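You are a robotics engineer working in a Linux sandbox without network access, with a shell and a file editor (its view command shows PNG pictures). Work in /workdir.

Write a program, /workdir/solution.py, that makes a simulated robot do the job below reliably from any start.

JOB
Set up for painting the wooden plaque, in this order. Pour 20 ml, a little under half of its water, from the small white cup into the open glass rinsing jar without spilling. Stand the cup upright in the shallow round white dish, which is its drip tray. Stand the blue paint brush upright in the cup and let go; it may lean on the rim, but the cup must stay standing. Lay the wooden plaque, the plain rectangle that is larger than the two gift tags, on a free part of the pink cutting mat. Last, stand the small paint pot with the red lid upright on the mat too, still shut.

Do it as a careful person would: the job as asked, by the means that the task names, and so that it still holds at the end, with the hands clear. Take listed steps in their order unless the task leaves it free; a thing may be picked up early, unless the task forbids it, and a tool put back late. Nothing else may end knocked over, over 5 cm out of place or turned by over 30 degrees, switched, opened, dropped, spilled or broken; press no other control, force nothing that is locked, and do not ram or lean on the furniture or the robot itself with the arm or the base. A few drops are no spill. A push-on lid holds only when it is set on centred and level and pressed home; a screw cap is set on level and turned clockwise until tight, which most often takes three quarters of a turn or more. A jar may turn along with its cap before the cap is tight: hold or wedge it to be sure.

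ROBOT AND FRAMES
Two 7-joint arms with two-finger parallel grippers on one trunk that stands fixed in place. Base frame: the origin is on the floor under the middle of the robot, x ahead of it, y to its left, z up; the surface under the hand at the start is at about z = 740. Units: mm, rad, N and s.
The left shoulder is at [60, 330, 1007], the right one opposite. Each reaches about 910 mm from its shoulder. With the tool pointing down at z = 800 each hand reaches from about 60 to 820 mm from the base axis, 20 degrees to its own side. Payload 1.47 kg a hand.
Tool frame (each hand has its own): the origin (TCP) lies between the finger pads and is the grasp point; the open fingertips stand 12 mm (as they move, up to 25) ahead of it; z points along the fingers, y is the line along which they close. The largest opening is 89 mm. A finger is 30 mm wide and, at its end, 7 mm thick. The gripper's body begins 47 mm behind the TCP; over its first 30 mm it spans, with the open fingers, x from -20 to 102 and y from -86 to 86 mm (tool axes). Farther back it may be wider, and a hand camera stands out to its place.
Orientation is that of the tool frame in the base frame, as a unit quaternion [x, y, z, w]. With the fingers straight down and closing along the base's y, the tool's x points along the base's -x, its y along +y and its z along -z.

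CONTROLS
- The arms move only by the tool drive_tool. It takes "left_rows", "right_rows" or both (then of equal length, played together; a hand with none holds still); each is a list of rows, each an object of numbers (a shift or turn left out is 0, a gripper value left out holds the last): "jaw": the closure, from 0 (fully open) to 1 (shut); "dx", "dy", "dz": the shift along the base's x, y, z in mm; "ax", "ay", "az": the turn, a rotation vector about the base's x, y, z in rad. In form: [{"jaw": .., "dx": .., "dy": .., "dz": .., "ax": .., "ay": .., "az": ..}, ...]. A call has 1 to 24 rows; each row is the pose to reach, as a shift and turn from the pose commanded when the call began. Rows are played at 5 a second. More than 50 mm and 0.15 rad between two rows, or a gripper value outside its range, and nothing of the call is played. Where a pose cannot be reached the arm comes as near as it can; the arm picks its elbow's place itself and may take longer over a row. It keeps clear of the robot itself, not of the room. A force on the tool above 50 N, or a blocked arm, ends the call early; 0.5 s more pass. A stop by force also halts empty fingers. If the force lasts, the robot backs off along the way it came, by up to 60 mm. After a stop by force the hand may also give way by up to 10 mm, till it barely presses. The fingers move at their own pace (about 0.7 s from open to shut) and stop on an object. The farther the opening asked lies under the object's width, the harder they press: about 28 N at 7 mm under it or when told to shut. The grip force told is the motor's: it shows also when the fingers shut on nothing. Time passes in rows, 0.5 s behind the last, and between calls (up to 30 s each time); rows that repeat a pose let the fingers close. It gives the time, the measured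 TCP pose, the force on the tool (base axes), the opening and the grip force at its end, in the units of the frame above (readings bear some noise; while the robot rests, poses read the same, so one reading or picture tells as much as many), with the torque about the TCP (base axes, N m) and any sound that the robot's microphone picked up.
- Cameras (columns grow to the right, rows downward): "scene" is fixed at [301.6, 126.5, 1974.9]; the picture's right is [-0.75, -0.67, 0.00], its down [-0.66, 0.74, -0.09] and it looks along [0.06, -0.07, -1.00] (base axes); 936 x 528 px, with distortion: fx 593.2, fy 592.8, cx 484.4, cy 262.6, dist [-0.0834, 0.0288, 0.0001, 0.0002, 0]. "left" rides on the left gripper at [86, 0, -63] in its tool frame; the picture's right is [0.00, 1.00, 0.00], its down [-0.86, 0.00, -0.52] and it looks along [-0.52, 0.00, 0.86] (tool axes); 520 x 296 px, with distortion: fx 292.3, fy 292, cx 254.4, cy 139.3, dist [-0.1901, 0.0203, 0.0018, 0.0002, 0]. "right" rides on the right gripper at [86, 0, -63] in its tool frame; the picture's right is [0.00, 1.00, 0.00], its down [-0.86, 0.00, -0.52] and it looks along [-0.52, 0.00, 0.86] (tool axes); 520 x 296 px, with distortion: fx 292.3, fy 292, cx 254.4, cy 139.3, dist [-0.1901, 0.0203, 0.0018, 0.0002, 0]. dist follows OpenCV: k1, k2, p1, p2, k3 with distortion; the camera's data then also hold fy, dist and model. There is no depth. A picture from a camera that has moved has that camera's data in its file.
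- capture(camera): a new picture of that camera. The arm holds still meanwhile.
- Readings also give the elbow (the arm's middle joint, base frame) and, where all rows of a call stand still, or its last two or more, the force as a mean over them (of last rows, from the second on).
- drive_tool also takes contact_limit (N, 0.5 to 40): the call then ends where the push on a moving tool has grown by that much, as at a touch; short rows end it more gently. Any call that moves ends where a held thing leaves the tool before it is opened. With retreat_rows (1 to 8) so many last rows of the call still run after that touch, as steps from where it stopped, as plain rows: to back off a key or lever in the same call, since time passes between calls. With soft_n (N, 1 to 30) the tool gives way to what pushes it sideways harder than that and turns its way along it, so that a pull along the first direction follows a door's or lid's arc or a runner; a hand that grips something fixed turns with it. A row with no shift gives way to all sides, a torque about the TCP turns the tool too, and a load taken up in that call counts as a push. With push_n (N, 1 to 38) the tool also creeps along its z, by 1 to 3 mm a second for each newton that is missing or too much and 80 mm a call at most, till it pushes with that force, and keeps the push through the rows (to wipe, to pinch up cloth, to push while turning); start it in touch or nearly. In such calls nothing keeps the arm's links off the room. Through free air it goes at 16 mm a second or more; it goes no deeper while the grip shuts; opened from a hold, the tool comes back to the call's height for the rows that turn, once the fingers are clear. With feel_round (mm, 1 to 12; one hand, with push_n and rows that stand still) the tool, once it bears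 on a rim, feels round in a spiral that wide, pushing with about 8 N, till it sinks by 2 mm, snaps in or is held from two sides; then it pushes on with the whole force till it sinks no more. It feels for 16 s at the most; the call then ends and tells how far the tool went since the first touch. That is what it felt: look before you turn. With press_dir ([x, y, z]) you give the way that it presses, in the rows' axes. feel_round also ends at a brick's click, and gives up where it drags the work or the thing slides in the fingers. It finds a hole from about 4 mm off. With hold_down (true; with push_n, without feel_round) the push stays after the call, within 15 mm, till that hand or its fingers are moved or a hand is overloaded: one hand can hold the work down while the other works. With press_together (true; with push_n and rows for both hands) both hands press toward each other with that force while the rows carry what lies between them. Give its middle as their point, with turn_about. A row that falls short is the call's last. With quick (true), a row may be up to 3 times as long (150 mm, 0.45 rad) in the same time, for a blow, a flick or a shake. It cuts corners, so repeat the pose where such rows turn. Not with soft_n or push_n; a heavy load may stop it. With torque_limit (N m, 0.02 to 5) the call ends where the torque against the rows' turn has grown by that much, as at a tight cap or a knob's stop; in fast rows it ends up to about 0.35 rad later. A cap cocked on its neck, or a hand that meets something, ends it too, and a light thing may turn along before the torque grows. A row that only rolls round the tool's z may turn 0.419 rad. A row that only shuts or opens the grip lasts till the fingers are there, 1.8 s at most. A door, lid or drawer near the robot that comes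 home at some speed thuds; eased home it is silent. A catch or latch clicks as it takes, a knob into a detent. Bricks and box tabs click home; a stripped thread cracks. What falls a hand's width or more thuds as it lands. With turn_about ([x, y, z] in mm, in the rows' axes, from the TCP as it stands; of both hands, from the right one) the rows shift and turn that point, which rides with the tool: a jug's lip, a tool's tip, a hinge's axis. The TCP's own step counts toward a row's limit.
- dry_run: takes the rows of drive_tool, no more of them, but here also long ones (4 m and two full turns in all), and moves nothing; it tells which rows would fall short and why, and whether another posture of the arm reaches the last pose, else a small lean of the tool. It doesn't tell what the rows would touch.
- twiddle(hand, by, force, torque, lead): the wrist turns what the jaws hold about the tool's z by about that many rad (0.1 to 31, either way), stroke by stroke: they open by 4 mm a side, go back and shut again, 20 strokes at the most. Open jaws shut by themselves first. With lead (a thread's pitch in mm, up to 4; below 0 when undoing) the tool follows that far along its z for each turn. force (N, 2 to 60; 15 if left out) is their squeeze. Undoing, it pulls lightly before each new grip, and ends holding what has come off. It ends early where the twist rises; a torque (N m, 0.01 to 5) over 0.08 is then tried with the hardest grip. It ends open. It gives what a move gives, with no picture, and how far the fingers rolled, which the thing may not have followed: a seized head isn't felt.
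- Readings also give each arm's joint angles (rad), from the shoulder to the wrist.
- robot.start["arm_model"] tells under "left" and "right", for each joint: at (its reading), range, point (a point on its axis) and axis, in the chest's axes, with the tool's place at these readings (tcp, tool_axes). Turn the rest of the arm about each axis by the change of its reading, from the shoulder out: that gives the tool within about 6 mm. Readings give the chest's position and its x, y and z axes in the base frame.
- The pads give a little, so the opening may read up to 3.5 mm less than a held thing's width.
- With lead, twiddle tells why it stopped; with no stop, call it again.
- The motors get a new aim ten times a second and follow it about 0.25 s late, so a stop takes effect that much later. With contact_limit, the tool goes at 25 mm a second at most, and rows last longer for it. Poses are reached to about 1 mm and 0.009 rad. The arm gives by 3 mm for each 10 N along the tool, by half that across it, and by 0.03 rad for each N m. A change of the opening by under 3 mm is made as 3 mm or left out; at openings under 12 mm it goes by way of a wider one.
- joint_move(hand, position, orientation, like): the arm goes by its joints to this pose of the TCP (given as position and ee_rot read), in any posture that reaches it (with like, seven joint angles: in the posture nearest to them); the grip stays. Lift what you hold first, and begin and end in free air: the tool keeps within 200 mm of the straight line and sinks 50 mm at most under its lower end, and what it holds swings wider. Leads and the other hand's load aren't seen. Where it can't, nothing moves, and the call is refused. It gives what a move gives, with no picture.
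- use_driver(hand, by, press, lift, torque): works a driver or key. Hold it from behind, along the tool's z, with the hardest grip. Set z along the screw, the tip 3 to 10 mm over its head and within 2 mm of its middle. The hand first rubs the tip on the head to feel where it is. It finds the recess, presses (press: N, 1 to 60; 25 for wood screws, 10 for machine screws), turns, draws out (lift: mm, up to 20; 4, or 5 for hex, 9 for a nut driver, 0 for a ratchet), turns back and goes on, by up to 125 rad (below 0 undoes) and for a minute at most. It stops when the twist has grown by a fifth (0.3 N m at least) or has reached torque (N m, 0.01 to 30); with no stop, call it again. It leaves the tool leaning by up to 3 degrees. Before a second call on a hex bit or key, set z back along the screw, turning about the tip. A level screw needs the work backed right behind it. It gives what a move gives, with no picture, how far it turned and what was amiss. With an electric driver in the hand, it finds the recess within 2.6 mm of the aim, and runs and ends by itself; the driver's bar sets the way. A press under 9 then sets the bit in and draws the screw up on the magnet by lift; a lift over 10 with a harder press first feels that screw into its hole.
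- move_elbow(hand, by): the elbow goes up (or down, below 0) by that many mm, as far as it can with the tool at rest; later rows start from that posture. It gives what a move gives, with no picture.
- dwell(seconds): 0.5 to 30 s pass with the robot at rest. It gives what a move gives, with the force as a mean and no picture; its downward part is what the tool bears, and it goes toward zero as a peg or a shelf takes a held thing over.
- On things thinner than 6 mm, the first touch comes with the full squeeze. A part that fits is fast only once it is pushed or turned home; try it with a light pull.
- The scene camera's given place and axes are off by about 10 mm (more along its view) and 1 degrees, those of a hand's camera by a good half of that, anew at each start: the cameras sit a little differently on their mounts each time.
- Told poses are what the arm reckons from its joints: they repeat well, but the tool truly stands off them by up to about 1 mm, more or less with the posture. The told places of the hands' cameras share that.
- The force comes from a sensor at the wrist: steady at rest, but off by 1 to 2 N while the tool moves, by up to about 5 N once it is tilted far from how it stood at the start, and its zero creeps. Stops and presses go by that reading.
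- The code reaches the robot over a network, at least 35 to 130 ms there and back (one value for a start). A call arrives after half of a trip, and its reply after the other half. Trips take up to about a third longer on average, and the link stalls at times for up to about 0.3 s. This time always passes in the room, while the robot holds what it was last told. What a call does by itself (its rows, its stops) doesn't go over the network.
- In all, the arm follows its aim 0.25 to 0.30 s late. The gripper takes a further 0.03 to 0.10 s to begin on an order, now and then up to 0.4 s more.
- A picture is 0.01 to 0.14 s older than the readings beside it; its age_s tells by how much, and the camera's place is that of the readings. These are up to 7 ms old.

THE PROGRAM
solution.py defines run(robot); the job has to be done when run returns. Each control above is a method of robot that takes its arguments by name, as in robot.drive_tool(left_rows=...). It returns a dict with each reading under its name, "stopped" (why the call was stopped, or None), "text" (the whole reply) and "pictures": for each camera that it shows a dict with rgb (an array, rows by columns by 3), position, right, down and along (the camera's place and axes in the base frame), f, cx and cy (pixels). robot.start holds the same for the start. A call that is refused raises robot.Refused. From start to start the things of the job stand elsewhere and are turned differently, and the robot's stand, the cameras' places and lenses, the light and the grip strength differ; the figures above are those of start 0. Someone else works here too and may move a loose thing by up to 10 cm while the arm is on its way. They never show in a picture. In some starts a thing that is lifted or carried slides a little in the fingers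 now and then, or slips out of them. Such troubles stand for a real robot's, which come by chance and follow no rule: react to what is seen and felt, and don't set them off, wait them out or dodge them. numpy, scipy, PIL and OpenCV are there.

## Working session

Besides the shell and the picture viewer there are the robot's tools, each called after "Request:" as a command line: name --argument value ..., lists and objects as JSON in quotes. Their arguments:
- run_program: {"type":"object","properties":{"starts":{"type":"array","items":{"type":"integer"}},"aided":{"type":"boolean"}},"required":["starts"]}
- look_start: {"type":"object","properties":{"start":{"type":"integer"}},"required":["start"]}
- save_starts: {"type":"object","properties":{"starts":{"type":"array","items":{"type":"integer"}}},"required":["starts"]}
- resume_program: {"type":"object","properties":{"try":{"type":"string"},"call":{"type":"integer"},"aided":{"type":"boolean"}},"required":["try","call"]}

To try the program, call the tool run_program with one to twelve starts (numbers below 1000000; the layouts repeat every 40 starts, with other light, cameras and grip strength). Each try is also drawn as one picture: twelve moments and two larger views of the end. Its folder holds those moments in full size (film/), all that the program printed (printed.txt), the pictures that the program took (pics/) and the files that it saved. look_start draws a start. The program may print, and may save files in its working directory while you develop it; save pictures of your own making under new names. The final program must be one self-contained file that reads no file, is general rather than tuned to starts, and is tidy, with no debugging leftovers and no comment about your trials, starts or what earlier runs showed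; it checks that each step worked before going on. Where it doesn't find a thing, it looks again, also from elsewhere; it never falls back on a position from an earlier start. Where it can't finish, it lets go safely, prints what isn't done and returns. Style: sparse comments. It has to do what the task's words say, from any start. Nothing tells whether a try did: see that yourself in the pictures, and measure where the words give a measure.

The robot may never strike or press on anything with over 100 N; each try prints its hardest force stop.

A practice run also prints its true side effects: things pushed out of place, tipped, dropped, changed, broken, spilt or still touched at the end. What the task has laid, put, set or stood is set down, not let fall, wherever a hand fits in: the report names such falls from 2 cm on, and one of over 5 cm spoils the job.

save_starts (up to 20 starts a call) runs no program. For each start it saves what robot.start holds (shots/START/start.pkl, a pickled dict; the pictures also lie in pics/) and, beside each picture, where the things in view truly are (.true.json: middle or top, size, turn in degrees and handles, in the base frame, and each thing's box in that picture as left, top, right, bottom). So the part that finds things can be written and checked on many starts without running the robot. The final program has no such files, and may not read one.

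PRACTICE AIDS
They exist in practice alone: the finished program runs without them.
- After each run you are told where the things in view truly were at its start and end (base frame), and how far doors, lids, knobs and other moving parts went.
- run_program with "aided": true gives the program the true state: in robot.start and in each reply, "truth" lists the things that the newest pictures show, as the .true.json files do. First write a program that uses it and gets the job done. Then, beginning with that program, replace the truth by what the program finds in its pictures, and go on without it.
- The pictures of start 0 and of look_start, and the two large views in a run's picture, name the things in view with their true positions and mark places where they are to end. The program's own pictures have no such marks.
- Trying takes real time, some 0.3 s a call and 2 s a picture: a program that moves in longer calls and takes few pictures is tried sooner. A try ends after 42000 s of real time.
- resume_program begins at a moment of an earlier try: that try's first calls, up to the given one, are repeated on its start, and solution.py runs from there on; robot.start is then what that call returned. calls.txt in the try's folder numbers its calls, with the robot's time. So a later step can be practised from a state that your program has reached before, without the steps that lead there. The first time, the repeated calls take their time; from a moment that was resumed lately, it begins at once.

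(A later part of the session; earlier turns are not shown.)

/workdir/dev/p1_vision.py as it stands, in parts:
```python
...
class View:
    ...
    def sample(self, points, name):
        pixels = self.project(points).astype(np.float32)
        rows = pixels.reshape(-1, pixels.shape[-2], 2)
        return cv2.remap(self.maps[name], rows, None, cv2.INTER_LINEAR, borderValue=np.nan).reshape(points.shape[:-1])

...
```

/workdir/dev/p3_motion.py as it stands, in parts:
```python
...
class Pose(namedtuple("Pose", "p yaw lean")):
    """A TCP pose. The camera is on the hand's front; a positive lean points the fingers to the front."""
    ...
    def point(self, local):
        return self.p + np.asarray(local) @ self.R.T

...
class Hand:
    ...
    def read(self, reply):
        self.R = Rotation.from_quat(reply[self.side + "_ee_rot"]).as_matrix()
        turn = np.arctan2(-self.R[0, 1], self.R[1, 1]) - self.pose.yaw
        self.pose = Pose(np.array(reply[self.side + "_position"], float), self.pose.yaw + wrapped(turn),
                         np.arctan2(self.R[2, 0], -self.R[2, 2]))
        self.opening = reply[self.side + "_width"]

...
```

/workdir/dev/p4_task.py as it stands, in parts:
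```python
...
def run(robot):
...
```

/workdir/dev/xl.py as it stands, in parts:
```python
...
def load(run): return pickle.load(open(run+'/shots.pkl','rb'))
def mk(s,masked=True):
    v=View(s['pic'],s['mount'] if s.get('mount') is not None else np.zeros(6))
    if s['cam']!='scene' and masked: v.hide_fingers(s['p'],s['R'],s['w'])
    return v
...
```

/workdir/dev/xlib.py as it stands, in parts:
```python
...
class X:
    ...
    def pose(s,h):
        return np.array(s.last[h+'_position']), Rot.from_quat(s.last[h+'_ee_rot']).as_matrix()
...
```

Request:
run_program --starts '[7,9,11,12,13,14,15]' --aided true

```text
start 7: the program ran to its end; ended at 277 s after 211 calls; force stops 0; side effects: none; picture: runs/020_start7/film.png
truly, at the start (base frame, mm): cup of clean water middle [443.0, -328.0, 770.0], turned 48.0 degrees; rinsing jar middle [291.0, -105.0, 782.0], turned -13.0 degrees; bead dish middle [479.0, -164.0, 752.0], turned 2.0 degrees; paint brush middle [359.0, 190.0, 745.0], turned 43.0 degrees; water cup top [443.0, -328.0, 744.0], turned 48.0 degrees; wooden plaque middle [425.0, 391.0, 743.0], turned -24.0 degrees; pink cutting mat top [700.0, 300.0, 742.0], turned -90.0 degrees; paint pot middle [460.0, 0.0, 760.0], turned -90.0 degrees; paint pot lid middle [460.0, 0.0, 776.0], turned -90.0 degrees; wooden gift tag middle [565.0, -200.0, 741.0], turned -96.0 degrees; paper folding stick middle [585.0, -75.0, 743.0], turned -4.0 degrees
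truly, at the end (base frame, mm): cup of clean water middle [479.0, -165.0, 778.0], turned 49.0 degrees; rinsing jar middle [291.0, -105.0, 782.0], turned -13.0 degrees; bead dish middle [479.0, -164.0, 752.0], turned 2.0 degrees; paint brush middle [472.0, -189.0, 835.0], turned 75.0 degrees; water cup top [479.0, -165.0, 752.0], turned 49.0 degrees; wooden plaque middle [619.0, 140.0, 745.0], turned 0.0 degrees; pink cutting mat top [700.0, 300.0, 742.0], turned -90.0 degrees; paint pot middle [585.0, 416.0, 762.0], turned -89.0 degrees; paint pot lid middle [585.0, 416.0, 778.0], turned -89.0 degrees
truly, parts that move: embosser upper die slides from 0 (shut) to 4 (open) mm: -0 at the start, -0 to -0 on the way, -0 at the end; punch drawer slides from 0 (shut) to 92 (open) mm: 0 at the start, 0 to 0 on the way, 0 at the end; circle punch ram slides from 0 (shut) to 4 (open) mm: -0 at the start, -0 to -0 on the way, -0 at the end
Done; about 18.9 ml poured.

start 9: the program ran to its end; ended at 274 s after 212 calls; force stops 0; side effects: none; picture: runs/020_start9/film.png
truly, at the start (base frame, mm): cup of clean water middle [449.0, -352.0, 770.0], turned 177.0 degrees; rinsing jar middle [289.0, 124.0, 782.0], turned 7.0 degrees; bead dish middle [470.0, -200.0, 752.0], turned -90.0 degrees; paint brush middle [339.0, -71.0, 745.0], turned -141.0 degrees; water cup top [449.0, -352.0, 744.0], turned 177.0 degrees; wooden plaque middle [446.0, 158.0, 743.0], turned -99.0 degrees; pink cutting mat top [700.0, 300.0, 742.0], turned -90.0 degrees; paint pot middle [460.0, 0.0, 760.0], turned -90.0 degrees; paint pot lid middle [460.0, 0.0, 776.0], turned -90.0 degrees
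truly, at the end (base frame, mm): cup of clean water middle [470.0, -200.0, 778.0], turned 178.0 degrees; rinsing jar middle [289.0, 124.0, 782.0], turned 7.0 degrees; bead dish middle [470.0, -200.0, 752.0], turned -90.0 degrees; paint brush middle [492.0, -213.0, 835.0], turned 150.0 degrees; water cup top [470.0, -200.0, 752.0], turned 178.0 degrees; wooden plaque middle [618.0, 140.0, 745.0], turned 0.0 degrees; pink cutting mat top [700.0, 300.0, 742.0], turned -90.0 degrees; paint pot middle [586.0, 420.0, 762.0], turned -106.0 degrees; paint pot lid middle [586.0, 420.0, 778.0], turned -106.0 degrees
truly, parts that move: punch drawer slides from 0 (shut) to 92 (open) mm: 0 at the start, 0 to 0 on the way, 0 at the end; circle punch ram slides from 0 (shut) to 4 (open) mm: -0 at the start, -0 to -0 on the way, -0 at the end
Done; about 19.2 ml poured.

start 11: the program ran to its end; ended at 285 s after 213 calls; force stops 0; side effects: none; picture: runs/020_start11/film.png
truly, at the start (base frame, mm): cup of clean water middle [400.0, -467.0, 770.0], turned -60.0 degrees; rinsing jar middle [266.0, -261.0, 782.0], turned -155.0 degrees; bead dish middle [420.0, -250.0, 752.0], turned -90.0 degrees; paint brush middle [346.0, 58.0, 745.0], turned -23.0 degrees; water cup top [400.0, -467.0, 744.0], turned -60.0 degrees; wooden plaque middle [281.0, 290.0, 743.0], turned 2.0 degrees; pink cutting mat top [650.0, 250.0, 742.0], turned -90.0 degrees; paint pot middle [410.0, -50.0, 760.0], turned -90.0 degrees; paint pot lid middle [410.0, -50.0, 776.0], turned -90.0 degrees; paper strip middle [550.0, -14.0, 740.0], its own corners [[452.0, 22.0, 740.0], [645.0, -60.0, 740.0], [649.0, -51.0, 740.0], [456.0, 31.0, 740.0]], 100% lying open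; wooden gift tag middle [515.0, -250.0, 741.0], turned -96.0 degrees; wooden gift tag middle [510.0, -345.0, 741.0], turned -85.0 degrees; paper folding stick middle [535.0, -125.0, 743.0], turned -4.0 degrees; glue stick cap middle [655.0, -115.0, 816.0], turned -90.0 degrees; glue stick middle [655.0, -115.0, 778.0], turned -90.0 degrees
truly, at the end (base frame, mm): cup of clean water middle [419.0, -251.0, 778.0], turned -60.0 degrees; rinsing jar middle [266.0, -261.0, 782.0], turned -155.0 degrees; bead dish middle [420.0, -250.0, 752.0], turned -90.0 degrees; paint brush middle [394.0, -245.0, 836.0], turned -16.0 degrees; wooden plaque middle [570.0, 88.0, 745.0], turned 0.0 degrees; pink cutting mat top [650.0, 250.0, 742.0], turned -90.0 degrees; paint pot middle [538.0, 361.0, 762.0], turned -105.0 degrees; perforated card middle [545.0, 685.0, 742.0], its own corners [[467.0, 782.0, 740.0], [474.0, 582.0, 740.0], [624.0, 588.0, 740.0], [617.0, 787.0, 740.0]], 100% lying open; paint pot lid middle [538.0, 361.0, 778.0], turned -105.0 degrees; wooden gift tag middle [510.0, -345.0, 741.0], turned -85.0 degrees
truly, parts that move: punch drawer slides from 0 (shut) to 92 (open) mm: 0 at the start, 0 to 0 on the way, 0 at the end; circle punch ram slides from 0 (shut) to 4 (open) mm: -0 at the start, -0 to -0 on the way, -0 at the end
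Done; about 18.0 ml poured.

start 12: the program ran to its end; ended at 402 s after 314 calls; force stops 0; side effects: none; picture: runs/020_start12/film.png
truly, at the start (base frame, mm): cup of clean water middle [375.0, -156.0, 770.0], turned 35.0 degrees; rinsing jar middle [376.0, 101.0, 782.0], turned 26.0 degrees; bead dish middle [397.0, -401.0, 752.0], turned 89.0 degrees; paint brush middle [232.0, -41.0, 745.0], turned 83.0 degrees; water cup top [375.0, -156.0, 744.0], turned 35.0 degrees; wooden plaque middle [385.0, 380.0, 743.0], turned 100.0 degrees; pink cutting mat top [650.0, 300.0, 742.0], turned -90.0 degrees; paint pot middle [410.0, 0.0, 760.0], turned -90.0 degrees; paint pot lid middle [410.0, 0.0, 776.0], turned -90.0 degrees; paper strip middle [550.0, 36.0, 740.0], its own corners [[452.0, 72.0, 740.0], [645.0, -10.0, 740.0], [649.0, -1.0, 740.0], [456.0, 81.0, 740.0]], 100% lying open; wooden gift tag middle [515.0, -200.0, 741.0], turned -96.0 degrees
truly, at the end (base frame, mm): cup of clean water middle [399.0, -397.0, 778.0], turned 29.0 degrees; rinsing jar middle [376.0, 101.0, 782.0], turned 26.0 degrees; bead dish middle [397.0, -401.0, 752.0], turned 89.0 degrees; paint brush middle [394.0, -422.0, 835.0], turned 77.0 degrees; water cup top [399.0, -397.0, 752.0], turned 29.0 degrees; wooden plaque middle [681.0, 136.0, 745.0], turned 180.0 degrees; pink cutting mat top [650.0, 300.0, 742.0], turned -90.0 degrees; perforated card middle [545.0, 735.0, 742.0], its own corners [[467.0, 832.0, 740.0], [474.0, 632.0, 740.0], [624.0, 638.0, 740.0], [617.0, 837.0, 740.0]], 100% lying open
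truly, parts that move: corner rounder button slides from 0 (shut) to 8 (open) mm: -0 at the start, -0 to -0 on the way, -0 at the end
Setback: the plaque slipped out of the fingers
Setback: the plaque slipped out of the fingers
Done; about 22.0 ml poured.

start 13: the program ran to its end; ended at 379 s after 278 calls; force stops 0; side effects: none; picture: runs/020_start13/film.png
truly, at the start (base frame, mm): cup of clean water middle [258.0, -131.0, 770.0], turned 59.0 degrees; rinsing jar middle [318.0, 5.0, 782.0], turned 60.0 degrees; bead dish middle [340.0, -352.0, 752.0], turned -7.0 degrees; paint brush middle [282.0, 214.0, 745.0], turned 2.0 degrees; water cup top [258.0, -131.0, 744.0], turned 59.0 degrees; wooden plaque middle [370.0, 331.0, 743.0], turned -136.0 degrees; pink cutting mat top [650.0, 350.0, 742.0], turned -90.0 degrees; paint pot middle [410.0, 50.0, 760.0], turned -90.0 degrees; paint pot lid middle [410.0, 50.0, 776.0], turned -90.0 degrees; wooden gift tag middle [515.0, -150.0, 741.0], turned -96.0 degrees; paper folding stick middle [535.0, -25.0, 743.0], turned -4.0 degrees; glue stick cap middle [655.0, -15.0, 816.0], turned -90.0 degrees; paper strip middle [550.0, 86.0, 740.0], its own corners [[452.0, 122.0, 740.0], [645.0, 40.0, 740.0], [649.0, 49.0, 740.0], [456.0, 131.0, 740.0]], 100% lying open; wooden gift tag middle [510.0, -245.0, 741.0], turned -85.0 degrees
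truly, at the end (base frame, mm): cup of clean water middle [340.0, -352.0, 778.0], turned 59.0 degrees; rinsing jar middle [318.0, 5.0, 782.0], turned 60.0 degrees; bead dish middle [340.0, -352.0, 752.0], turned -7.0 degrees; paint brush middle [314.0, -354.0, 835.0], turned 5.0 degrees; water cup top [340.0, -352.0, 752.0], turned 59.0 degrees; wooden plaque middle [566.0, 188.0, 745.0], turned 0.0 degrees; pink cutting mat top [650.0, 350.0, 742.0], turned -90.0 degrees
truly, parts that move: corner rounder button slides from 0 (shut) to 8 (open) mm: -0 at the start, -0 to -0 on the way, -0 at the end
Setback: the brush met something on its way into the cup
Setback: the fingers missed the brush
Done; about 20.2 ml poured.

start 14: the program ran to its end; ended at 274 s after 211 calls; force stops 0; side effects: none; picture: runs/020_start14/film.png
truly, at the start (base frame, mm): cup of clean water middle [392.0, -54.0, 770.0], turned 16.0 degrees; rinsing jar middle [216.0, -148.0, 782.0], turned -57.0 degrees; bead dish middle [369.0, -319.0, 752.0], turned 40.0 degrees; paint brush middle [301.0, 110.0, 745.0], turned 51.0 degrees; water cup top [392.0, -54.0, 744.0], turned 16.0 degrees; wooden plaque middle [380.0, 394.0, 743.0], turned -25.0 degrees; pink cutting mat top [650.0, 350.0, 742.0], turned -90.0 degrees; paint pot middle [410.0, 50.0, 760.0], turned -90.0 degrees; paint pot lid middle [410.0, 50.0, 776.0], turned -90.0 degrees; paper strip middle [550.0, 86.0, 740.0], its own corners [[452.0, 122.0, 740.0], [645.0, 40.0, 740.0], [649.0, 49.0, 740.0], [456.0, 131.0, 740.0]], 100% lying open; perforated card middle [643.0, 346.0, 744.0], its own corners [[572.0, 449.0, 742.0], [564.0, 249.0, 742.0], [714.0, 243.0, 742.0], [722.0, 443.0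, 742.0]], 100% lying open; cutting mat middle [650.0, 350.0, 741.0], turned -90.0 degrees; wooden gift tag middle [515.0, -150.0, 741.0], turned -96.0 degrees; paper folding stick middle [535.0, -25.0, 743.0], turned -4.0 degrees; glue stick cap middle [655.0, -15.0, 816.0], turned -90.0 degrees
truly, at the end (base frame, mm): cup of clean water middle [369.0, -320.0, 778.0], turned 39.0 degrees; rinsing jar middle [216.0, -148.0, 782.0], turned -57.0 degrees; bead dish middle [369.0, -319.0, 752.0], turned 40.0 degrees; paint brush middle [356.0, -342.0, 836.0], turned 59.0 degrees; wooden plaque middle [566.0, 188.0, 745.0], turned 0.0 degrees; pink cutting mat top [650.0, 350.0, 742.0], turned -90.0 degrees; paint pot middle [667.0, 193.0, 762.0], turned -60.0 degrees
truly, parts that move: corner rounder button slides from 0 (shut) to 8 (open) mm: -0 at the start, -0 to -0 on the way, -0 at the end
Done; about 20.0 ml poured.

start 15: the program ran to its end; ended at 343 s after 267 calls; force stops 0; side effects: none; picture: runs/020_start15/film.png
truly, at the start (base frame, mm): cup of clean water middle [198.0, -16.0, 770.0], turned 96.0 degrees; rinsing jar middle [226.0, -213.0, 782.0], turned -140.0 degrees; bead dish middle [386.0, -203.0, 752.0], turned 33.0 degrees; paint brush middle [267.0, 90.0, 745.0], turned -151.0 degrees; water cup top [198.0, -16.0, 744.0], turned 96.0 degrees; wooden plaque middle [386.0, 378.0, 743.0], turned -176.0 degrees; pink cutting mat top [650.0, 350.0, 742.0], turned -90.0 degrees; paint pot middle [410.0, 50.0, 760.0], turned -90.0 degrees; paint pot lid middle [410.0, 50.0, 776.0], turned -90.0 degrees; wooden gift tag middle [515.0, -150.0, 741.0], turned -96.0 degrees; paper folding stick middle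 [535.0, -25.0, 743.0], turned -4.0 degrees; wooden gift tag middle [510.0, -245.0, 741.0], turned -85.0 degrees; paper strip middle [550.0, 86.0, 740.0], its own corners [[452.0, 122.0, 740.0], [645.0, 40.0, 740.0], [649.0, 49.0, 740.0], [456.0, 131.0, 740.0]], 100% lying open; glue stick cap middle [655.0, -15.0, 816.0], turned -90.0 degrees
truly, at the end (base frame, mm): cup of clean water middle [384.0, -202.0, 778.0], turned 74.0 degrees; rinsing jar middle [226.0, -213.0, 782.0], turned -140.0 degrees; bead dish middle [386.0, -203.0, 752.0], turned 33.0 degrees; paint brush middle [401.0, -220.0, 836.0], turned 136.0 degrees; wooden plaque middle [570.0, 188.0, 745.0], turned 180.0 degrees; pink cutting mat top [650.0, 350.0, 742.0], turned -90.0 degrees
truly, parts that move: corner rounder button slides from 0 (shut) to 8 (open) mm: -0 at the start, -0 to -0 on the way, -0 at the end
Setback: the cup slipped out of the fingers
Setback: the fingertips did not find the table beside the plaque
Done; about 21.9 ml poured.
```

```bash
cd /workdir/runs; grep -n "!!" 020_start13/log.txt | cut -c1-150; n=$(grep -n "> stand_brush" 020_start13/log.txt | head -1 | cut -d: -f1); sed -n "$n,+75p" 020_start13/log.txt | cut -c1-190 | grep -v "dry no\|note("
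```

```text
182: 169.4 !! stand_brush( R) Snag('the brush met something on its way into the cup')
219: 211.1  !! take( R brush S([281.8 214.1 744.5] a2 s1.00)) Snag('the fingers missed the brush')
220: 211.1 !! stand_brush( R) Snag('the fingers missed the brush')
 133.4 > stand_brush( R)
 135.1   drive R 4  [ 352.6 -373.1 1014.5] w 88.7 j [ 0.1 -0.6 -0.3  2.4 -0.   1.4 -2.2] 
 135.1  approach = [<[ 353 -374 1015] y-60 l10>]
 136.7  joint R 0  [ 399.9 -270.1 1047.7] w 88.7 j [ 0.2 -0.5 -0.   2.2 -0.   1.4 -1.7] 
 136.7  > locate( R brush)
 140.4    drive R 15  [284.6 198.7 881.4] w 88.7 j [ 0.6  0.3  0.5  2.   0.1  0.6 -0.8] 
 140.4   approach = [<[284 199 881] y-75 l20>]
 140.4   pic 29 right
 140.4  < locate = S([282.3 213.9 744.5] a2 s1.00)
 140.4  > take( R brush S([282.3 213.9 744.5] a2 s1.00))
 145.6    drive R 16  [282.4 213.8 837.7] w 88.7 j [ 1.3  0.5 -0.1  1.8 -0.4  0.8  1.6] 
 145.6   approach = [<[283 214 838] y-178 l20> <[283 214 768] y-178 l20>]
 145.6   pic 30 right
 147.0   drive R 1  [282.2 213.5 837.5] w 34.3 j [ 1.3  0.5 -0.1  1.8 -0.4  0.8  1.6] 
 147.9   drive R 1  [282.2 213.6 837.6] w 34.3 j [ 1.3  0.5 -0.1  1.8 -0.4  0.8  1.6] 
 151.2   drive R 7 4 [281.7 212.8 775.7] w 34.3 j [ 1.3  0.6 -0.1  1.9 -0.5  0.6  1.6] 
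 152.9   drive R 6 3 [281.5 213.4 768. ] w 34.3 j [ 1.3  0.6 -0.1  1.9 -0.5  0.6  1.6] F [-0.2, -0.3, 0.3] stopped in row 6 (right hand): the force on the tool changed by as much as was aske
 153.8   drive R 1  [281.5 213.2 769. ] w 34.3 j [ 1.3  0.6 -0.1  1.9 -0.5  0.6  1.6] 
 155.1   drive R 1  [281.5 213.1 769. ] w 9.5 j [ 1.3  0.6 -0.1  1.9 -0.5  0.6  1.6] 
 155.1  < take = [280.7 213.1 744.5]
 155.1   pic 31 right
 155.1   brush_in_fingers = [[77.2 -0.  54.7] 1.22 26.24]
 155.1  brush_in_hand( R) = [[77.2 -0.  54.7] 1.22]
 157.3  drive R 3  [282.  214.  799.1] w 9.5 j [ 1.3  0.5 -0.1  1.8 -0.5  0.7  1.6] 
 157.3   pic 32 right paint brush@[283. 215. 775.] tilt1 yaw2.0 rel[-7.3 -1.  23. ]
 157.3   brush_in_fingers = [[77.3 -0.  54.7] 1.22 26.25]
 157.3  brush_in_hand( R) = [[77.3 -0.  54.7] 1.22]
 163.0   drive R 24  [ 351.  -362.9  916.3] w 9.5 j [ 0.6  0.2 -0.7  2.   0.   1.8 -0.2] 9s
 163.9   drive R 1  [ 355.2 -389.9  916.8] w 9.5 j [ 0.5  0.3 -0.7  2.   0.   1.8 -0.2] 
 163.9  approach = [<[ 355 -391  917] y-180 l-52> <[ 344 -351  849] y-180 l-52>]
 163.9   pic 33 right paint brush@[ 333. -390.  908.] tilt72 yaw0.0 rel[-6.9  0.2 22.9]
 163.9  confirm( R cup [ 340.3 -350.9  808. ]) = [ 338.4 -352.2  808. ]
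 163.9   pic 34 right
 163.9   brush_in_fingers = [[80.2 -0.  45.2] 1.32 26.25]
 163.9  brush_in_hand( R) = [[80.2 -0.  45.2] 1.32]
 165.6  drive R 4  [ 330.1 -352.3  914. ] w 9.5 j [ 0.6  0.3 -0.6  2.   0.1  1.9 -0.2] 
 167.9  drive R 14 3 [ 336.3 -352.4  882.8] w 9.5 j [ 0.5  0.4 -0.6  2.   0.1  1.8 -0.2] F [0.4, 0.4, -0.5] stopped in row 8 (right hand): the force on the tool changed by as much as was ask
 169.4  drive R 4  [ 329.8 -352.1  920.3] w 9.5 j [ 0.5  0.3 -0.6  2.   0.   1.9 -0.2] 
 169.4 !! stand_brush( R) Snag('the brush met something on its way into the cup')
 169.4 > recover( R)
 170.5  dwell R 0  [ 329.9 -352.   920.1] w 9.5 j [ 0.5  0.3 -0.6  2.   0.   1.9 -0.2] 
 175.9   drive R 23  [281.3 213.3 814.1] w 9.5 j [ 1.3  0.5 -0.1  1.9 -0.5  0.7  1.6] 7s
 175.9  approach = [<[282 213 814] y-178 l20>]
 178.8  drive R 11 3 [281.8 212.9 768.3] w 9.5 j [ 1.3  0.6 -0.1  1.9 -0.5  0.6  1.6] F [-0.2, 0.0, 0.3] stopped in row 11 (right hand): the force on the tool changed by as much as was asked
 179.9  drive R 1  [281.8 212.8 768.3] w 29.2 j [ 1.3  0.6 -0.1  1.9 -0.5  0.6  1.6] 
 181.4  drive R 4  [281.9 212.8 828.4] w 29.2 j [ 1.3  0.5 -0.   1.9 -0.5  0.7  1.6] 
 182.9  drive R 1  [281.9 212.9 828.2] w 88.7 j [ 1.3  0.5 -0.   1.9 -0.5  0.7  1.6] 
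 184.7   drive R 5  [ 281.6  212.6 1015.3] w 88.7 j [ 1.3  0.3  0.   1.6 -0.4  1.2  1.4] 
 184.7  approach = [<[ 282  213 1015] y-178 l20>]
 189.4  joint R 0  [ 289.6 -579.6 1056.9] w 88.7 j [-0.8 -0.5 -0.   2.2 -0.   1.4 -2. ] 
 189.4 > recover( L)
 190.5  dwell R 0  [ 289.9 -579.5 1056.9] w 88.7 j [-0.8 -0.5 -0.   2.2 -0.   1.4 -2. ] 
 190.5 > stand_brush( R)
 192.4  joint R 0  [ 400.  -269.3 1046.6] w 88.7 j [ 0.2 -0.5 -0.   2.2 -0.   1.3 -1.6] 
 192.4  > locate( R brush)
 196.2    drive R 15  [283.6 198.2 881.4] w 88.7 j [ 0.6  0.3  0.5  2.   0.1  0.6 -0.8] 
 196.2   approach = [<[284 199 881] y-75 l20>]
 196.2   pic 35 right paint brush@[281. 214. 745.] tilt9 yaw2.0
 196.2  < locate = S([281.8 214.1 744.5] a2 s1.00)
 196.2  > take( R brush S([281.8 214.1 744.5] a2 s1.00))
 201.6    drive R 16  [282.6 214.3 838.4] w 88.7 j [ 1.3  0.5 -0.1  1.8 -0.4  0.8  1.5] 
 201.6   approach = [<[283 214 838] y-178 l20> <[283 214 768] y-178 l20>]
 201.6   pic 36 right
 203.0   drive R 1  [282.6 214.2 838.4] w 34.0 j [ 1.3  0.5 -0.1  1.8 -0.4  0.8  1.5] 
```

```bash
cd /workdir/runs; grep -n "!!" 020_start15/log.txt | cut -c1-150; n=$(grep -n "!!" 020_start15/log.txt | head -1 | cut -d: -f1); sed -n "$((n-22)),+45p" 020_start15/log.txt | cut -c1-190 | grep -v "dry no\|note("
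```

```text
88:  98.3   !! approach Slipped('the cup slipped out of the fingers')
89:  98.3  !! tip_cup( R 1.13) Slipped('the cup slipped out of the fingers')
90:  98.3 !! pour_and_stand( R) Slipped('the cup slipped out of the fingers')
268: 227.0  !! take( L plaque S([385.  376.7 746. ] a4 s1.00)) Snag('the fingertips did not find the table beside the plaque')
269: 227.0 !! put_on_mat( L plaque) Snag('the fingertips did not find the table beside the plaque')
  82.2  > take( R cup S([197.8 -16.1 800. ] a0 s1.00))
  85.2    drive R 7  [200.5 -18.4 858.6] w 88.8 j [ 0.6 -0.2  0.1  2.7  1.   0.9 -2.3] 
  85.2   approach = [<[201 -19 859] y-45 l40> <[201 -19 779] y-45 l40>]
  85.2   pic 15 right
  86.4   drive R 1  [200.1 -18.1 858.5] w 74.8 j [ 0.6 -0.2  0.1  2.7  1.   0.9 -2.3] 
  87.2   drive R 1  [200.1 -20.2 858.5] w 74.8 j [ 0.6 -0.2  0.1  2.7  1.   0.9 -2.3] 
  91.0   drive R 6 4 [200.2 -19.7 778.1] w 74.8 j [ 0.7  0.1  0.2  2.7  1.2  0.8 -2.6] 
  91.0    pic 16 right
  91.0   confirm( R cup [197.2 -17.1 800. ]) = [198.  -16.5 800. ]
  92.3   drive R 1  [200.  -19.9 777.9] w 40.0 j [ 0.7  0.1  0.2  2.7  1.2  0.8 -2.6] 5s
  92.3  < take = [197.2 -17.1 800. ]
  92.3   pic 17 right
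  92.3   fit_held_rim = [[196.7 -16.9 802.2] 0.68 0.63]
  92.3  cup_in_hand( R) = [ 19.1  -0.2 -15.7]
  93.8  drive R 4  [199.4 -19.4 808.6] w 40.0 j [ 0.7 -0.   0.2  2.7  1.1  0.8 -2.5] 
  93.8  tilt_to_leave = 1.13
  93.8  > tip_cup( R 1.13)
  93.8    pic 18 right cup of clean water@[197. -17. 801.] tilt0 yaw97.0 rel[-2.3  0.   8. ]
  93.8    fit_held_rim = [[196.7 -16.4 832.7] 0.68 0.62]
  93.8   cup_in_hand( R) = [ 18.7   0.2 -15.8]
  98.3    drive R 17  [ 270.7 -260.7  876.5] w 31.2 j [ 0.2 -0.3 -0.3  2.7  0.4  1.3 -2.6] F [0.1, -0.3, -0.3] stopped in row 17 (right hand): the held thing left the tool; the commanded pos
  98.3   !! approach Slipped('the cup slipped out of the fingers')
  98.3  !! tip_cup( R 1.13) Slipped('the cup slipped out of the fingers')
  98.3 !! pour_and_stand( R) Slipped('the cup slipped out of the fingers')
  98.3 > recover( L)
  99.4  dwell R 0  [ 270.5 -260.6  876.4] w 31.2 j [ 0.2 -0.3 -0.3  2.7  0.4  1.3 -2.6] 10s
  99.4 > recover( R)
 100.4  dwell R 0  [ 270.5 -260.6  876.4] w 31.2 j [ 0.2 -0.3 -0.3  2.7  0.4  1.3 -2.6] 
 101.7  drive R 1  [ 270.6 -260.6  876.4] w 88.8 j [ 0.2 -0.3 -0.3  2.7  0.4  1.3 -2.6] 
 104.0   drive R 4  [ 271.5 -261.5 1015.6] w 88.8 j [ 0.2 -0.5 -0.3  2.4  0.3  1.7 -2.4] 
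 104.0  approach = [<[ 271 -261 1015] y-45 l40>]
 105.8  joint R 0  [ 289.8 -580.1 1057.1] w 88.8 j [-0.8 -0.5 -0.   2.2 -0.   1.4 -2. ] 
 105.8 > pour_and_stand( R)
 108.6  joint R 0  [ 400.1 -270.7 1046.8] w 88.8 j [ 0.2 -0.5 -0.   2.2 -0.   1.3 -1.6] 
 108.6  > locate( R cup)
 110.5    drive R 6  [ 271.3 -271.9  937.3] w 88.8 j [ 0.2 -0.9 -0.2  2.8  0.2  1.3 -1.8] 
 110.5   approach = [<[ 272 -272  937] y-75 l20>]
 110.5   pic 19 right cup of clean water@[ 291. -253.  770.] tilt0 yaw91.0
 110.5  < locate = S([ 290.2 -253.8  800. ] a0 s0.99)
 110.5  > read_level( R S([ 290.2 -253.8  800. ] a0 s0.99))
 113.4    drive R 6  [ 299.  -269.   851.7] w 88.8 j [ 0.3 -0.6 -0.   3.  -0.   0.8 -1.8] 
 113.4   approach = [<[ 299 -268  852] y-60 l0>]
 113.4   pic 20 right
```

```bash
cd /workdir/dev; cat xl.py; cat multi.py | head -20; python multi.py /tmp/m.png 020_start13:31,32,33,34; cd ../runs; grep -h -A1 "paint brush@.*rel" 01[3-9]*/log.txt 020*/log.txt | grep -v "^--" | cut -c1-130 | grep "rel\|brush_in_f" | awk '{$1="";print}' | sed 's/pic [0-9]* right//; s/paint brush@\[[^]]*\]//' | head -80
```

```text
import sys,pickle,glob,time,os
exec((open('p1_vision.py').read()+open('p2_measure.py').read()+open('p3_motion.py').read()).replace('#DEV ',''))
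np.set_printoptions(precision=2, suppress=True, linewidth=200)
TN={'cup':'cup of clean water','jar':'rinsing jar','dish':'bead dish','pot':'paint pot lid','plaque':'wooden plaque','brush':'paint brush'}
def load(run): return pickle.load(open(run+'/shots.pkl','rb'))
def mk(s,masked=True):
    v=View(s['pic'],s['mount'] if s.get('mount') is not None else np.zeros(6))
    if s['cam']!='scene' and masked: v.hide_fingers(s['p'],s['R'],s['w'])
    return v
def tr(s,n): return next((t for t in s['truth'] or [] if t['name']==TN[n]),None)
import sys,pickle,numpy as np,cv2
ims=[]
for a in sys.argv[2:]:
    run,idx=a.split(':'); S=pickle.load(open(f'/workdir/runs/{run}/shots.pkl','rb'))
    for i in map(int,idx.split(',')):
        s=S[i]; im=cv2.resize(s['pic']['rgb'][...,::-1],(520,296)).copy(); cv2.putText(im,f"{run} {i} {s['cam']} {s['tag']}",(4,14),0,.45,(0,255,255),1); ims.append(im)
c=min(3,len(ims))
while len(ims)%c: ims.append(ims[0]*0)
cv2.imwrite(sys.argv[1],np.vstack([np.hstack(ims[i:i+c]) for i in range(0,len(ims),c)]))
   tilt1 yaw5.0 rel[-12.6 -0.2 22.6]
 brush_in_fingers = [[67.8 0. 68.8] 1.05 26.53]
   tilt1 yaw5.0 rel[-11.4 0.2 22.2]
   tilt1 yaw5.0 rel[-11. -0.4 22.4]
   tilt1 yaw4.0 rel[-9.7 -1.1 20.6]
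   tilt1 yaw4.0 rel[-10.4 0.1 20.7]
   tilt3 yaw3.0 rel[-11.3 0.6 20.4]
   tilt5 yaw3.0 rel[-10.3 -0.4 20.7]
   tilt5 yaw3.0 rel[-11. -0.5 20.6]
   tilt5 yaw3.0 rel[-11. 0.2 20.5]
   tilt5 yaw3.0 rel[-11.5 0.2 20.4]
   tilt5 yaw3.0 rel[-10.7 -0.7 20.7]
   tilt5 yaw4.0 rel[-10.4 -0.3 21. ]
   tilt5 yaw4.0 rel[-11. -0.3 21. ]
   tilt5 yaw4.0 rel[-10.8 -0.8 20.7]
   tilt5 yaw4.0 rel[-10.7 -0.2 20.6]
   tilt5 yaw4.0 rel[-11.1 -0.6 20.6]
   tilt7 yaw4.0 rel[-11.2 -1.3 21. ]
   tilt8 yaw4.0 rel[-10.7 0.2 19.9]
   tilt8 yaw4.0 rel[-11. -0.6 20. ]
   tilt8 yaw4.0 rel[-10.5 -0.4 20.4]
   tilt10 yaw4.0 rel[-11.6 -0.1 20. ]
   tilt10 yaw4.0 rel[-10.9 -0.5 19.9]
   tilt21 yaw105.0 rel[-10.2 -1.1 20.6]
   tilt21 yaw105.0 rel[-10.3 -0.4 20.4]
   tilt21 yaw105.0 rel[-9.8 -0.2 19.4]
   tilt21 yaw105.0 rel[-10.9 -0.1 21.4]
   tilt21 yaw105.0 rel[-9.8 -0. 20.4]
   tilt21 yaw105.0 rel[-10.3 -0. 19.6]
   tilt19 yaw150.0 rel[-10.4 0.1 20.1]
   tilt19 yaw-150.0 rel[-10.8 -0.8 20. ]
   tilt19 yaw150.0 rel[-10.5 0.4 18.3]
   tilt19 yaw150.0 rel[-10.6 0.3 18.5]
   tilt19 yaw120.0 rel[-11.3 0.4 17.9]
   tilt18 yaw119.0 rel[-11.8 0.5 17.2]
   tilt8 yaw4.0 rel[-12.8 -0.7 22.9]
 brush_in_fingers = [[66.9 -0. 70.4] 1.03 27.12]
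   tilt8 yaw4.0 rel[-12. -0.5 22.5]
   tilt8 yaw4.0 rel[-12.1 -0.7 22.4]
   tilt9 yaw4.0 rel[-11.5 -0.6 21.9]
   tilt9 yaw4.0 rel[-10.7 -0.8 20.7]
   tilt9 yaw4.0 rel[-13.6 0.2 20.9]
   tilt9 yaw4.0 rel[-13.5 0.2 21.1]
   tilt9 yaw3.0 rel[-15. -0.4 21.4]
   tilt9 yaw3.0 rel[-14.3 -0.2 21. ]
   tilt9 yaw3.0 rel[-16.8 0.6 19.7]
   tilt9 yaw3.0 rel[-16.3 -0.6 20.4]
   tilt9 yaw3.0 rel[-16.1 -0.6 20.5]
   tilt9 yaw3.0 rel[-16.5 -0.3 20.7]
   tilt9 yaw3.0 rel[-16.4 -0.1 20.3]
   tilt9 yaw3.0 rel[-17. -0.6 20.8]
   tilt9 yaw3.0 rel[-16.9 0.3 19.4]
   tilt9 yaw3.0 rel[-17.4 -0.8 20.7]
   tilt9 yaw3.0 rel[-17.7 0.2 19.7]
   tilt9 yaw3.0 rel[-19.4 -0.4 19.3]
   tilt9 yaw3.0 rel[-19.2 -0.6 20. ]
   tilt9 yaw3.0 rel[-20.4 -0.2 19.2]
   tilt9 yaw3.0 rel[-19.4 -0.5 19.3]
   tilt32 yaw105.0 rel[-19.7 -0.4 18.1]
   tilt32 yaw105.0 rel[-21.5 -0.2 17.6]
   tilt32 yaw105.0 rel[-21.8 -0.4 17.6]
   tilt32 yaw105.0 rel[-22. 0.2 18.7]
   tilt32 yaw105.0 rel[-21.8 -0.9 17.5]
   tilt32 yaw105.0 rel[-21.1 -0.1 18.2]
   tilt32 yaw150.0 rel[-21.1 -0.4 18.3]
   tilt32 yaw-150.0 rel[-22. 0.1 17.7]
   tilt32 yaw150.0 rel[-22. -0.1 16.3]
   tilt32 yaw150.0 rel[-22. 0.3 16.2]
   tilt32 yaw120.0 rel[-22.4 -0.2 16.6]
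   tilt32 yaw120.0 rel[-22.9 0.4 16.6]
   tilt10 yaw4.0 rel[-12.1 -0.2 22.3]
 brush_in_fingers = [[67.8 -0. 69.1] 1.05 27.02]
   tilt10 yaw3.0 rel[-12.6 -0.2 21.8]
 brush_in_fingers = [[68.5 -0. 67.5] 1.07 27.01]
   tilt10 yaw3.0 rel[-13. 1. 21.]
   tilt10 yaw3.0 rel[-13.5 -0.4 21.5]
   tilt10 yaw3.0 rel[-13.5 -0.5 19.9]
   tilt10 yaw3.0 rel[-13.7 -0.1 19.8]
   tilt10 yaw3.0 rel[-15.7 0.4 19.7]
   tilt10 yaw3.0 rel[-15.3 -0.5 20.2]
```

View /tmp/m.png

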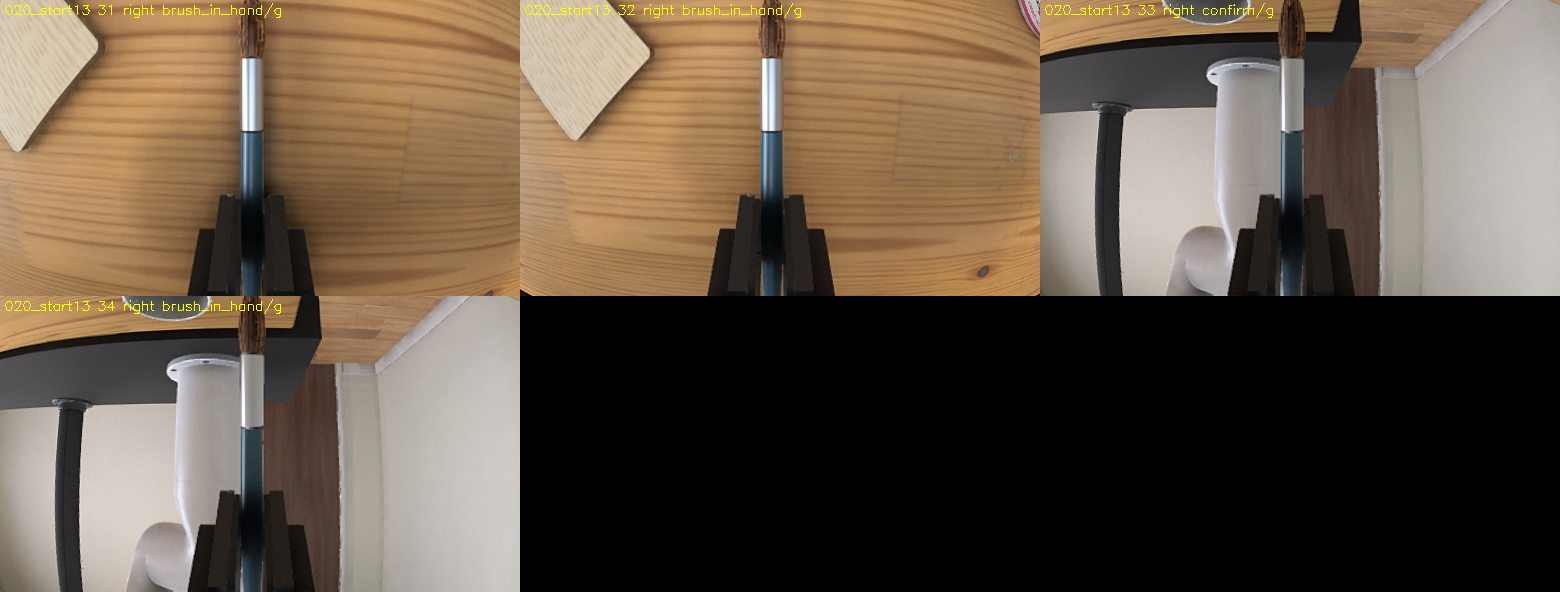

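```bash
cd /workdir/dev; cat > b1.py <<'E'
exec(open('xl.py').read())
import matplotlib; matplotlib.use('Agg'); import matplotlib.pyplot as plt
S=load('../runs/020_start13')
fig,ax=plt.subplots(4,1,figsize=(12,10))
for i in (31,32,34):
    s=S[i]; v=mk(s,False); pose=Pose(*s['pose'])
    pitch=1.22; pinch=np.array([-9,0,23.3]); way=np.array([np.sin(pitch),0,np.cos(pitch)]); run=np.arange(30,85,.25)
    for a,n in zip(ax,('red','pale','white','light')):
        a.plot(run,v.sample(pose.point(pinch+run[:,None]*way),n),label=str(i)); a.set_title(n)
ax[0].legend(); plt.tight_layout(); plt.savefig('/tmp/p.png',dpi=80)
E
python b1.py; cd ../runs; grep -h -B1 -A2 "cup of clean water@.*rel" 019_start8/log.txt | cut -c1-150 | grep -v drive | head -24; for d in 01[5-9]* 020*; do echo $d $(grep "brush_in_hand(" $d/log.txt | grep -v "!!" | sed 's/.*= //' | tr '\n' ' ') $(grep "paint brush@.*rel" $d/log.txt | sed 's/.*tilt/t/; s/yaw[^ ]* rel//' | tr '\n' ' '); done | cut -c1-260
```

```text
  93.5  > tip_cup( R 1.14)
  93.5    pic 18 right cup of clean water@[ 274. -208.  783.] tilt0 yaw89.0 rel[-13.8   0.2  20.7]
  93.5    fit_held_rim = [[ 274.1 -206.8  813.6] 0.75 0.72]
  93.5   !! cup_in_hand( R) Snag('the cup shifted in the fingers')
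--
 126.6  > tip_cup( R 1.14)
 126.6    pic 25 right cup of clean water@[ 275. -208.  800.] tilt0 yaw89.0 rel[-4.   0.6  8.2]
 126.6    fit_held_rim = [[ 274.9 -206.4  831.8] 0.68 0.68]
 126.6   cup_in_hand( R) = [ 17.3   1.7 -15.4]
--
 129.4   approach = [<[ 367 -150  878] y-45 l40> <[ 332 -115  868] y-45 l40> <[ 337 -120  868] y-45 l-25>]
 129.4    pic 26 right cup of clean water@[ 367. -147.  869.] tilt0 yaw89.0 rel[-4.1  0.8  8. ]
 129.4   confirm( R jar [ 323.8 -104.   825. ]) = [ 324.6 -104.1  825. ]
 129.4    pic 27 right
--
 133.3    pic 28 right cup of clean water@[ 341. -122.  866.] tilt30 yaw85.0 rel[-3.9  0.4  8.6]
 133.3   confirm( R jar [ 324.6 -104.1  825. ]) = [ 324.1 -103.2  825. ]
--
 141.4  > stand_cup( R)
 141.4    pic 29 right cup of clean water@[ 332. -113.  860.] tilt0 yaw90.0 rel[-3.9  0.5  7.5]
 141.4    fit_held_rim = [[ 331.6 -111.1  891.2] 0.66 0.67]
 141.4   cup_in_hand( R) = [ 17.2   1.5 -15.4]
--
 144.8   approach = [<[ 379 -270  835] y-45 l40> <[ 379 -270  785] y-45 l40>]
015_start0 [[61.4 -0. 49. ] 1.22] [[62.2 -0. 48.3] 1.23] t117 [-24. 0.3 17.6]
015_start1 [[69. -0. 68.7] 1.05] [[69.2 -0. 68.8] 1.05] [[70.2 -0. 64.9] 1.10] t0 [-11.2 -0.6 23.3] t71 [-10.5 0.3 23.3] t74 [-10.1 -0.8 22.4]
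016_start0 [[77.8 0. 54.8] 1.23] [[77.8 0. 54.5] 1.23] [[77.6 0. 54.6] 1.23] t1 [-7.9 0.5 23.8] t72 [-8.3 -0.2 24.8] t71 [-8.1 0. 24.9]
016_start2 [[70.2 -0. 69.1] 1.05] [[69.9 -0. 69.8] 1.04] [[68.4 -0. 73.1] 1.00] t2 [-8.3 -0.5 23.1] t71 [-9.5 0. 23.3] t69 [-9.4 0.8 22.9]
016_start3 [[76.7 0. 54.5] 1.22] [[77.4 0. 54.2] 1.23] [[74.3 0. 61.4] 1.14] t29 [-8.8 -0.2 22.7] t75 [-8.6 -0.1 23.4] t70 [-9.4 0.7 23.1]
016_start4 [[71.7 -0. 70. ] 1.05] [[71.6 -0. 69.8] 1.06] [[70.6 -0. 73. ] 1.02] t1 [-9.1 0.4 24.1] t72 [-8.8 -0.1 24. ] t70 [-9. -0.5 23.8]
016_start5
016_start6 [[71.2 -0. 69.7] 1.05] [[71.5 -0. 69. ] 1.06] [[72.8 -0. 65.4] 1.10] t1 [-7.4 -0.1 24.1] t72 [-7.9 -0.5 24.5] t75 [-8. 0.3 24.7]
017_start0 [[77.9 -0. 54.6] 1.22] [[77.8 -0. 55.3] 1.22] [[79.3 -0. 49.7] 1.28] t1 [-8.4 -0.1 23.3] t71 [-7.4 0.2 22.7] t74 [-7.3 0.4 22.5]
017_start5 [[83.5 -0. 77.9] 1.04] [[71.1 0. 70.8] 1.05] [[71.8 0. 68.8] 1.07] [[71.1 0. 70.4] 1.05] t42 [-8.3 -0.3 24.4] t42 [-8.2 0.4 25.2] t78 [-8.4 0.8 24. ] t77 [-7.7 0. 24.4]
017_start7 [[70.8 -0. 70.1] 1.05] [[70.7 -0. 70. ] 1.05] [[71.1 -0. 69.7] 1.05] t0 [-7.8 -0. 24. ] t72 [-8. -0.4 24.1] t72 [-8.3 0.5 23.2]
017_start9 [[70.7 -0. 70. ] 1.05] [[69.8 -0. 71.8] 1.03] [[70.7 -0. 72.3] 1.03] t1 [-8.3 0.1 24.4] t71 [-8.6 -0.6 24.9] t70 [-9.2 -1.1 23.8]
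018_start0
018_start1
018_start2
019_start10 [[70.6 -0. 71.3] 1.04] [[70.6 -0. 71.1] 1.04] [[69.9 -0. 72.1] 1.03] t1 [-9.2 0.4 24. ] t72 [-10.3 0.1 24.1] t71 [-9.8 -0.1 24.3]
019_start3 [[70.2 -0. 70. ] 1.05] [[70.3 -0. 70.6] 1.04] [[69.3 -0. 73.8] 1.01] t0 [-8.6 -0.2 23.6] t71 [-8.6 0.1 23.9] t70 [-9.4 0.3 24. ]
019_start4 [[71.3 -0. 70.5] 1.04] [[71. -0. 70.6] 1.04] [[70.5 -0. 72.2] 1.03] t1 [-8.3 -0.6 24.6] t72 [-8.1 -0.3 24.3] t70 [-8.4 -0.2 24.2]
019_start5 [[83.8 0. 78.3] 1.05] [[83.3 0. 79.9] 1.03] [[70.4 -0. 69.4] 1.05] [[71. -0. 68.3] 1.07] [[71.3 -0. 70.7] 1.05] t0 [ 4.2 0.3 31.6] t1 [-9.3 0.1 24.4] t72 [-8.8 -0.4 22.7] t70 [-8.8 0.1 23.1]
019_start6 [[70.9 0. 69.7] 1.05] [[70.4 0. 71.7] 1.03] [[71.9 0. 69.2] 1.06] t1 [-7.6 0. 23.6] t71 [-7.6 -0.2 23.8] t72 [-6.9 -0.6 24.6]
019_start8 [[70.8 0. 70.6] 1.04] [[71. 0. 70.1] 1.05] [[71.2 0. 70.6] 1.05] [[71.3 0. 69.4] 1.06] [[71.4 0. 69.1] 1.06] t0 [-10.4 1. 22.8] t10 [-9.7 -0.1 23. ] t73 [-8.1 0.5 24.3] t73 [-8.7 -0.4 24. ]
020_start11 [[70.6 -0. 69.9] 1.05] [[70.3 -0. 70.3] 1.04] [[72. -0. 68.1] 1.07] t0 [-9.3 0.3 23.7] t72 [-8.2 -1. 24.1] t73 [-8.7 -0.6 23.8]
020_start12 [[77.7 0. 54.9] 1.22] [[77.4 0. 56.1] 1.21] [[73.6 0. 63.4] 1.12] t1 [-8.9 0.1 23.2] t71 [-8.8 -0.5 22.5] t66 [-8.4 -0.2 22.8]
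020_start13 [[77.2 -0. 54.7] 1.22] [[77.3 -0. 54.7] 1.22] [[80.2 -0. 45.2] 1.32] [[71. -0. 69.7] 1.05] [[69.2 -0. 72.9] 1.01] [[71.2 -0. 67.8] 1.07] t1 [-7.3 -1. 23. ] t72 [-6.9 0.2 22.9] t128 [-7.9 0. 23.9] t129 [-9.1 -0.9 24.3] t103 [-8.6 0. 24.4] t101 [-7.9
020_start14 [[70.7 0. 70.8] 1.04] [[70.4 0. 71.3] 1.03] [[70.2 0. 72.7] 1.02] t1 [-9. 0.2 24. ] t71 [-9.2 -0.6 24.1] t70 [-8.7 -0. 23.5]
020_start15 [[72. -0. 70.8] 1.05] [[72.1 -0. 69.2] 1.06] [[71.4 -0. 70.7] 1.05] t1 [-8.4 -0.3 24.7] t72 [-9.2 -0. 25.9] t71 [-9.5 -0.1 25.8]
020_start7 [[70.9 -0. 69.8] 1.05] [[70.5 -0. 71.5] 1.03] [[69.4 -0. 74. ] 1.00] t0 [-8.1 -0. 23.7] t71 [-8.5 -0.3 23.9] t69 [-7.7 0.8 23.4]
020_start9 [[70.2 -0. 69.6] 1.05] [[70.5 -0. 69.8] 1.05] [[69.7 -0. 71.9] 1.02] t0 [-8.9 0.1 24.1] t72 [-9.5 -0.8 23.2] t70 [-9.1 -0.7 23.4]Traceback (most recent call last):
  File "/workdir/dev/b1.py", line 2, in <module>
    import matplotlib; matplotlib.use('Agg'); import matplotlib.pyplot as plt
    ^^^^^^^^^^^^^^^^^
ModuleNotFoundError: No module named 'matplotlib'
```

View /tmp/p.png

```text
The path /tmp/p.png does not exist. Please provide a valid path.
```

```bash
cd /workdir/runs; sed -n "255,290p" 020_start15/log.txt | cut -c1-190 | grep -v "dry no\|note(" | sed 's/ j \[[^]]*\]//'; echo; grep -n "!!\|wooden plaque@\|on_mat\|spots_on" 020_start12/log.txt | cut -c1-170
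```

```text
 216.2   approach = [<[378 389 883] y120 l20>]
 216.2   pic 47 left
 216.2  < locate = S([385.  376.7 746. ] a4 s1.00)
 216.2  > take( L plaque S([385.  376.7 746. ] a4 s1.00))
 219.9    drive L 11  [385.9 376.9 844.7] w 88.8 
 219.9   approach = [<[385 377 845] y184 l0> <[385 377 755] y184 l0>]
 219.9   pic 48 left
 221.2   drive L 1  [385.7 376.9 844.7] w 82.0 
 222.0   drive L 1  [385.7 376.9 844.7] w 82.0 
 225.8   drive L 9 4 [386.1 376.7 763.2] w 82.0 
 227.0   drive L 6 3 [386.1 377.  761.2] w 82.0 F [-0.2, 0.1, 0.0] stopped in row 3 (left hand): the force on the tool changed by as much as was asked;
 227.0  !! take( L plaque S([385.  376.7 746. ] a4 s1.00)) Snag('the fingertips did not find the table beside the plaque')
 227.0 !! put_on_mat( L plaque) Snag('the fingertips did not find the table beside the plaque')
 227.0 > recover( L)
 228.0  dwell R 0  [ 289.9 -579.6 1056.8] w 88.8 
 229.0  drive L 1  [386.1 377.  761.2] w 88.8 
 230.8  drive L 5  [386.3 376.7 845.1] w 88.8 
 232.3   drive L 4  [ 385.9  377.2 1014.5] w 88.8 
 232.3  approach = [<[ 386  377 1015] y184 l-0>]
 235.3  joint L 0  [ 289.5  580.5 1057.4] w 88.8 
 235.3 > recover( R)
 236.3  dwell R 0  [ 289.9 -579.6 1056.8] w 88.8 
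 236.3 > put_on_mat( L plaque)
 238.4  joint L 0  [ 400.   269.8 1046.8] w 88.8 
 240.0    drive L 4  [ 510.1  215.8 1014.4] w 88.8 
 240.0   approach = [<[ 510  215 1014] y75 l15>]
 240.0   pic 49 left wooden plaque@[328. 451. 743.] tilt0 yaw-178.0
 242.9    drive L 11  [ 550.8  231.3 1014.5] w 88.8 
 242.9   approach = [<[ 551  231 1014] y150 l15>]
 242.9   pic 50 left
 242.9  spots_on_mat( L plaque) = [8..[61.94 [542. 184. 742.] 1.57]]
 242.9  > locate( L plaque)
 245.6    drive L 9  [377.6 389.2 883.4] w 88.8 
 245.6   approach = [<[378 390 883] y120 l20>]

265: 225.4 > put_on_mat( L plaque)
274: 235.2  spots_on_mat( L plaque) = [8..[58.88 [542. 136. 742.] 1.57]]
295: 255.4  !! approach Slipped('the plaque slipped out of the fingers')
296: 255.4 !! put_on_mat( L plaque) Slipped('the plaque slipped out of the fingers')
307: 266.1 > put_on_mat( L plaque)
311: 270.1   pic 56 left wooden plaque@[552. 172. 745.] tilt0 yaw172.0
315: 273.2  spots_on_mat( L plaque) = [8..[78.35 [662. 156. 742.] 0.00]]
336: 289.4  !! approach Slipped('the plaque slipped out of the fingers')
337: 289.4 !! put_on_mat( L plaque) Slipped('the plaque slipped out of the fingers')
348: 301.2 > put_on_mat( L plaque)
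352: 305.8   pic 60 left wooden plaque@[555. 172. 745.] tilt0 yaw171.0
356: 308.9  spots_on_mat( L plaque) = [8..[79.03 [762. 340. 742.] 1.57]]
385: 335.5  > on_mat( L plaque)
388: 337.4   pic 64 left wooden plaque@[681. 136. 745.] tilt0 yaw180.0
390: 337.4  < on_mat = True
391: 337.4 > put_on_mat( L pot)
401: 347.3  spots_on_mat( L pot) = [8..[59.29 [762. 408. 742.] 0.00]]
428: 372.2  > on_mat( L pot)
433: 373.9  < on_mat = True
450: 390.2  > on_mat( L plaque)
455: 393.2  < on_mat = True
456: 393.2  > on_mat( L pot)
461: 395.4  < on_mat = True
```

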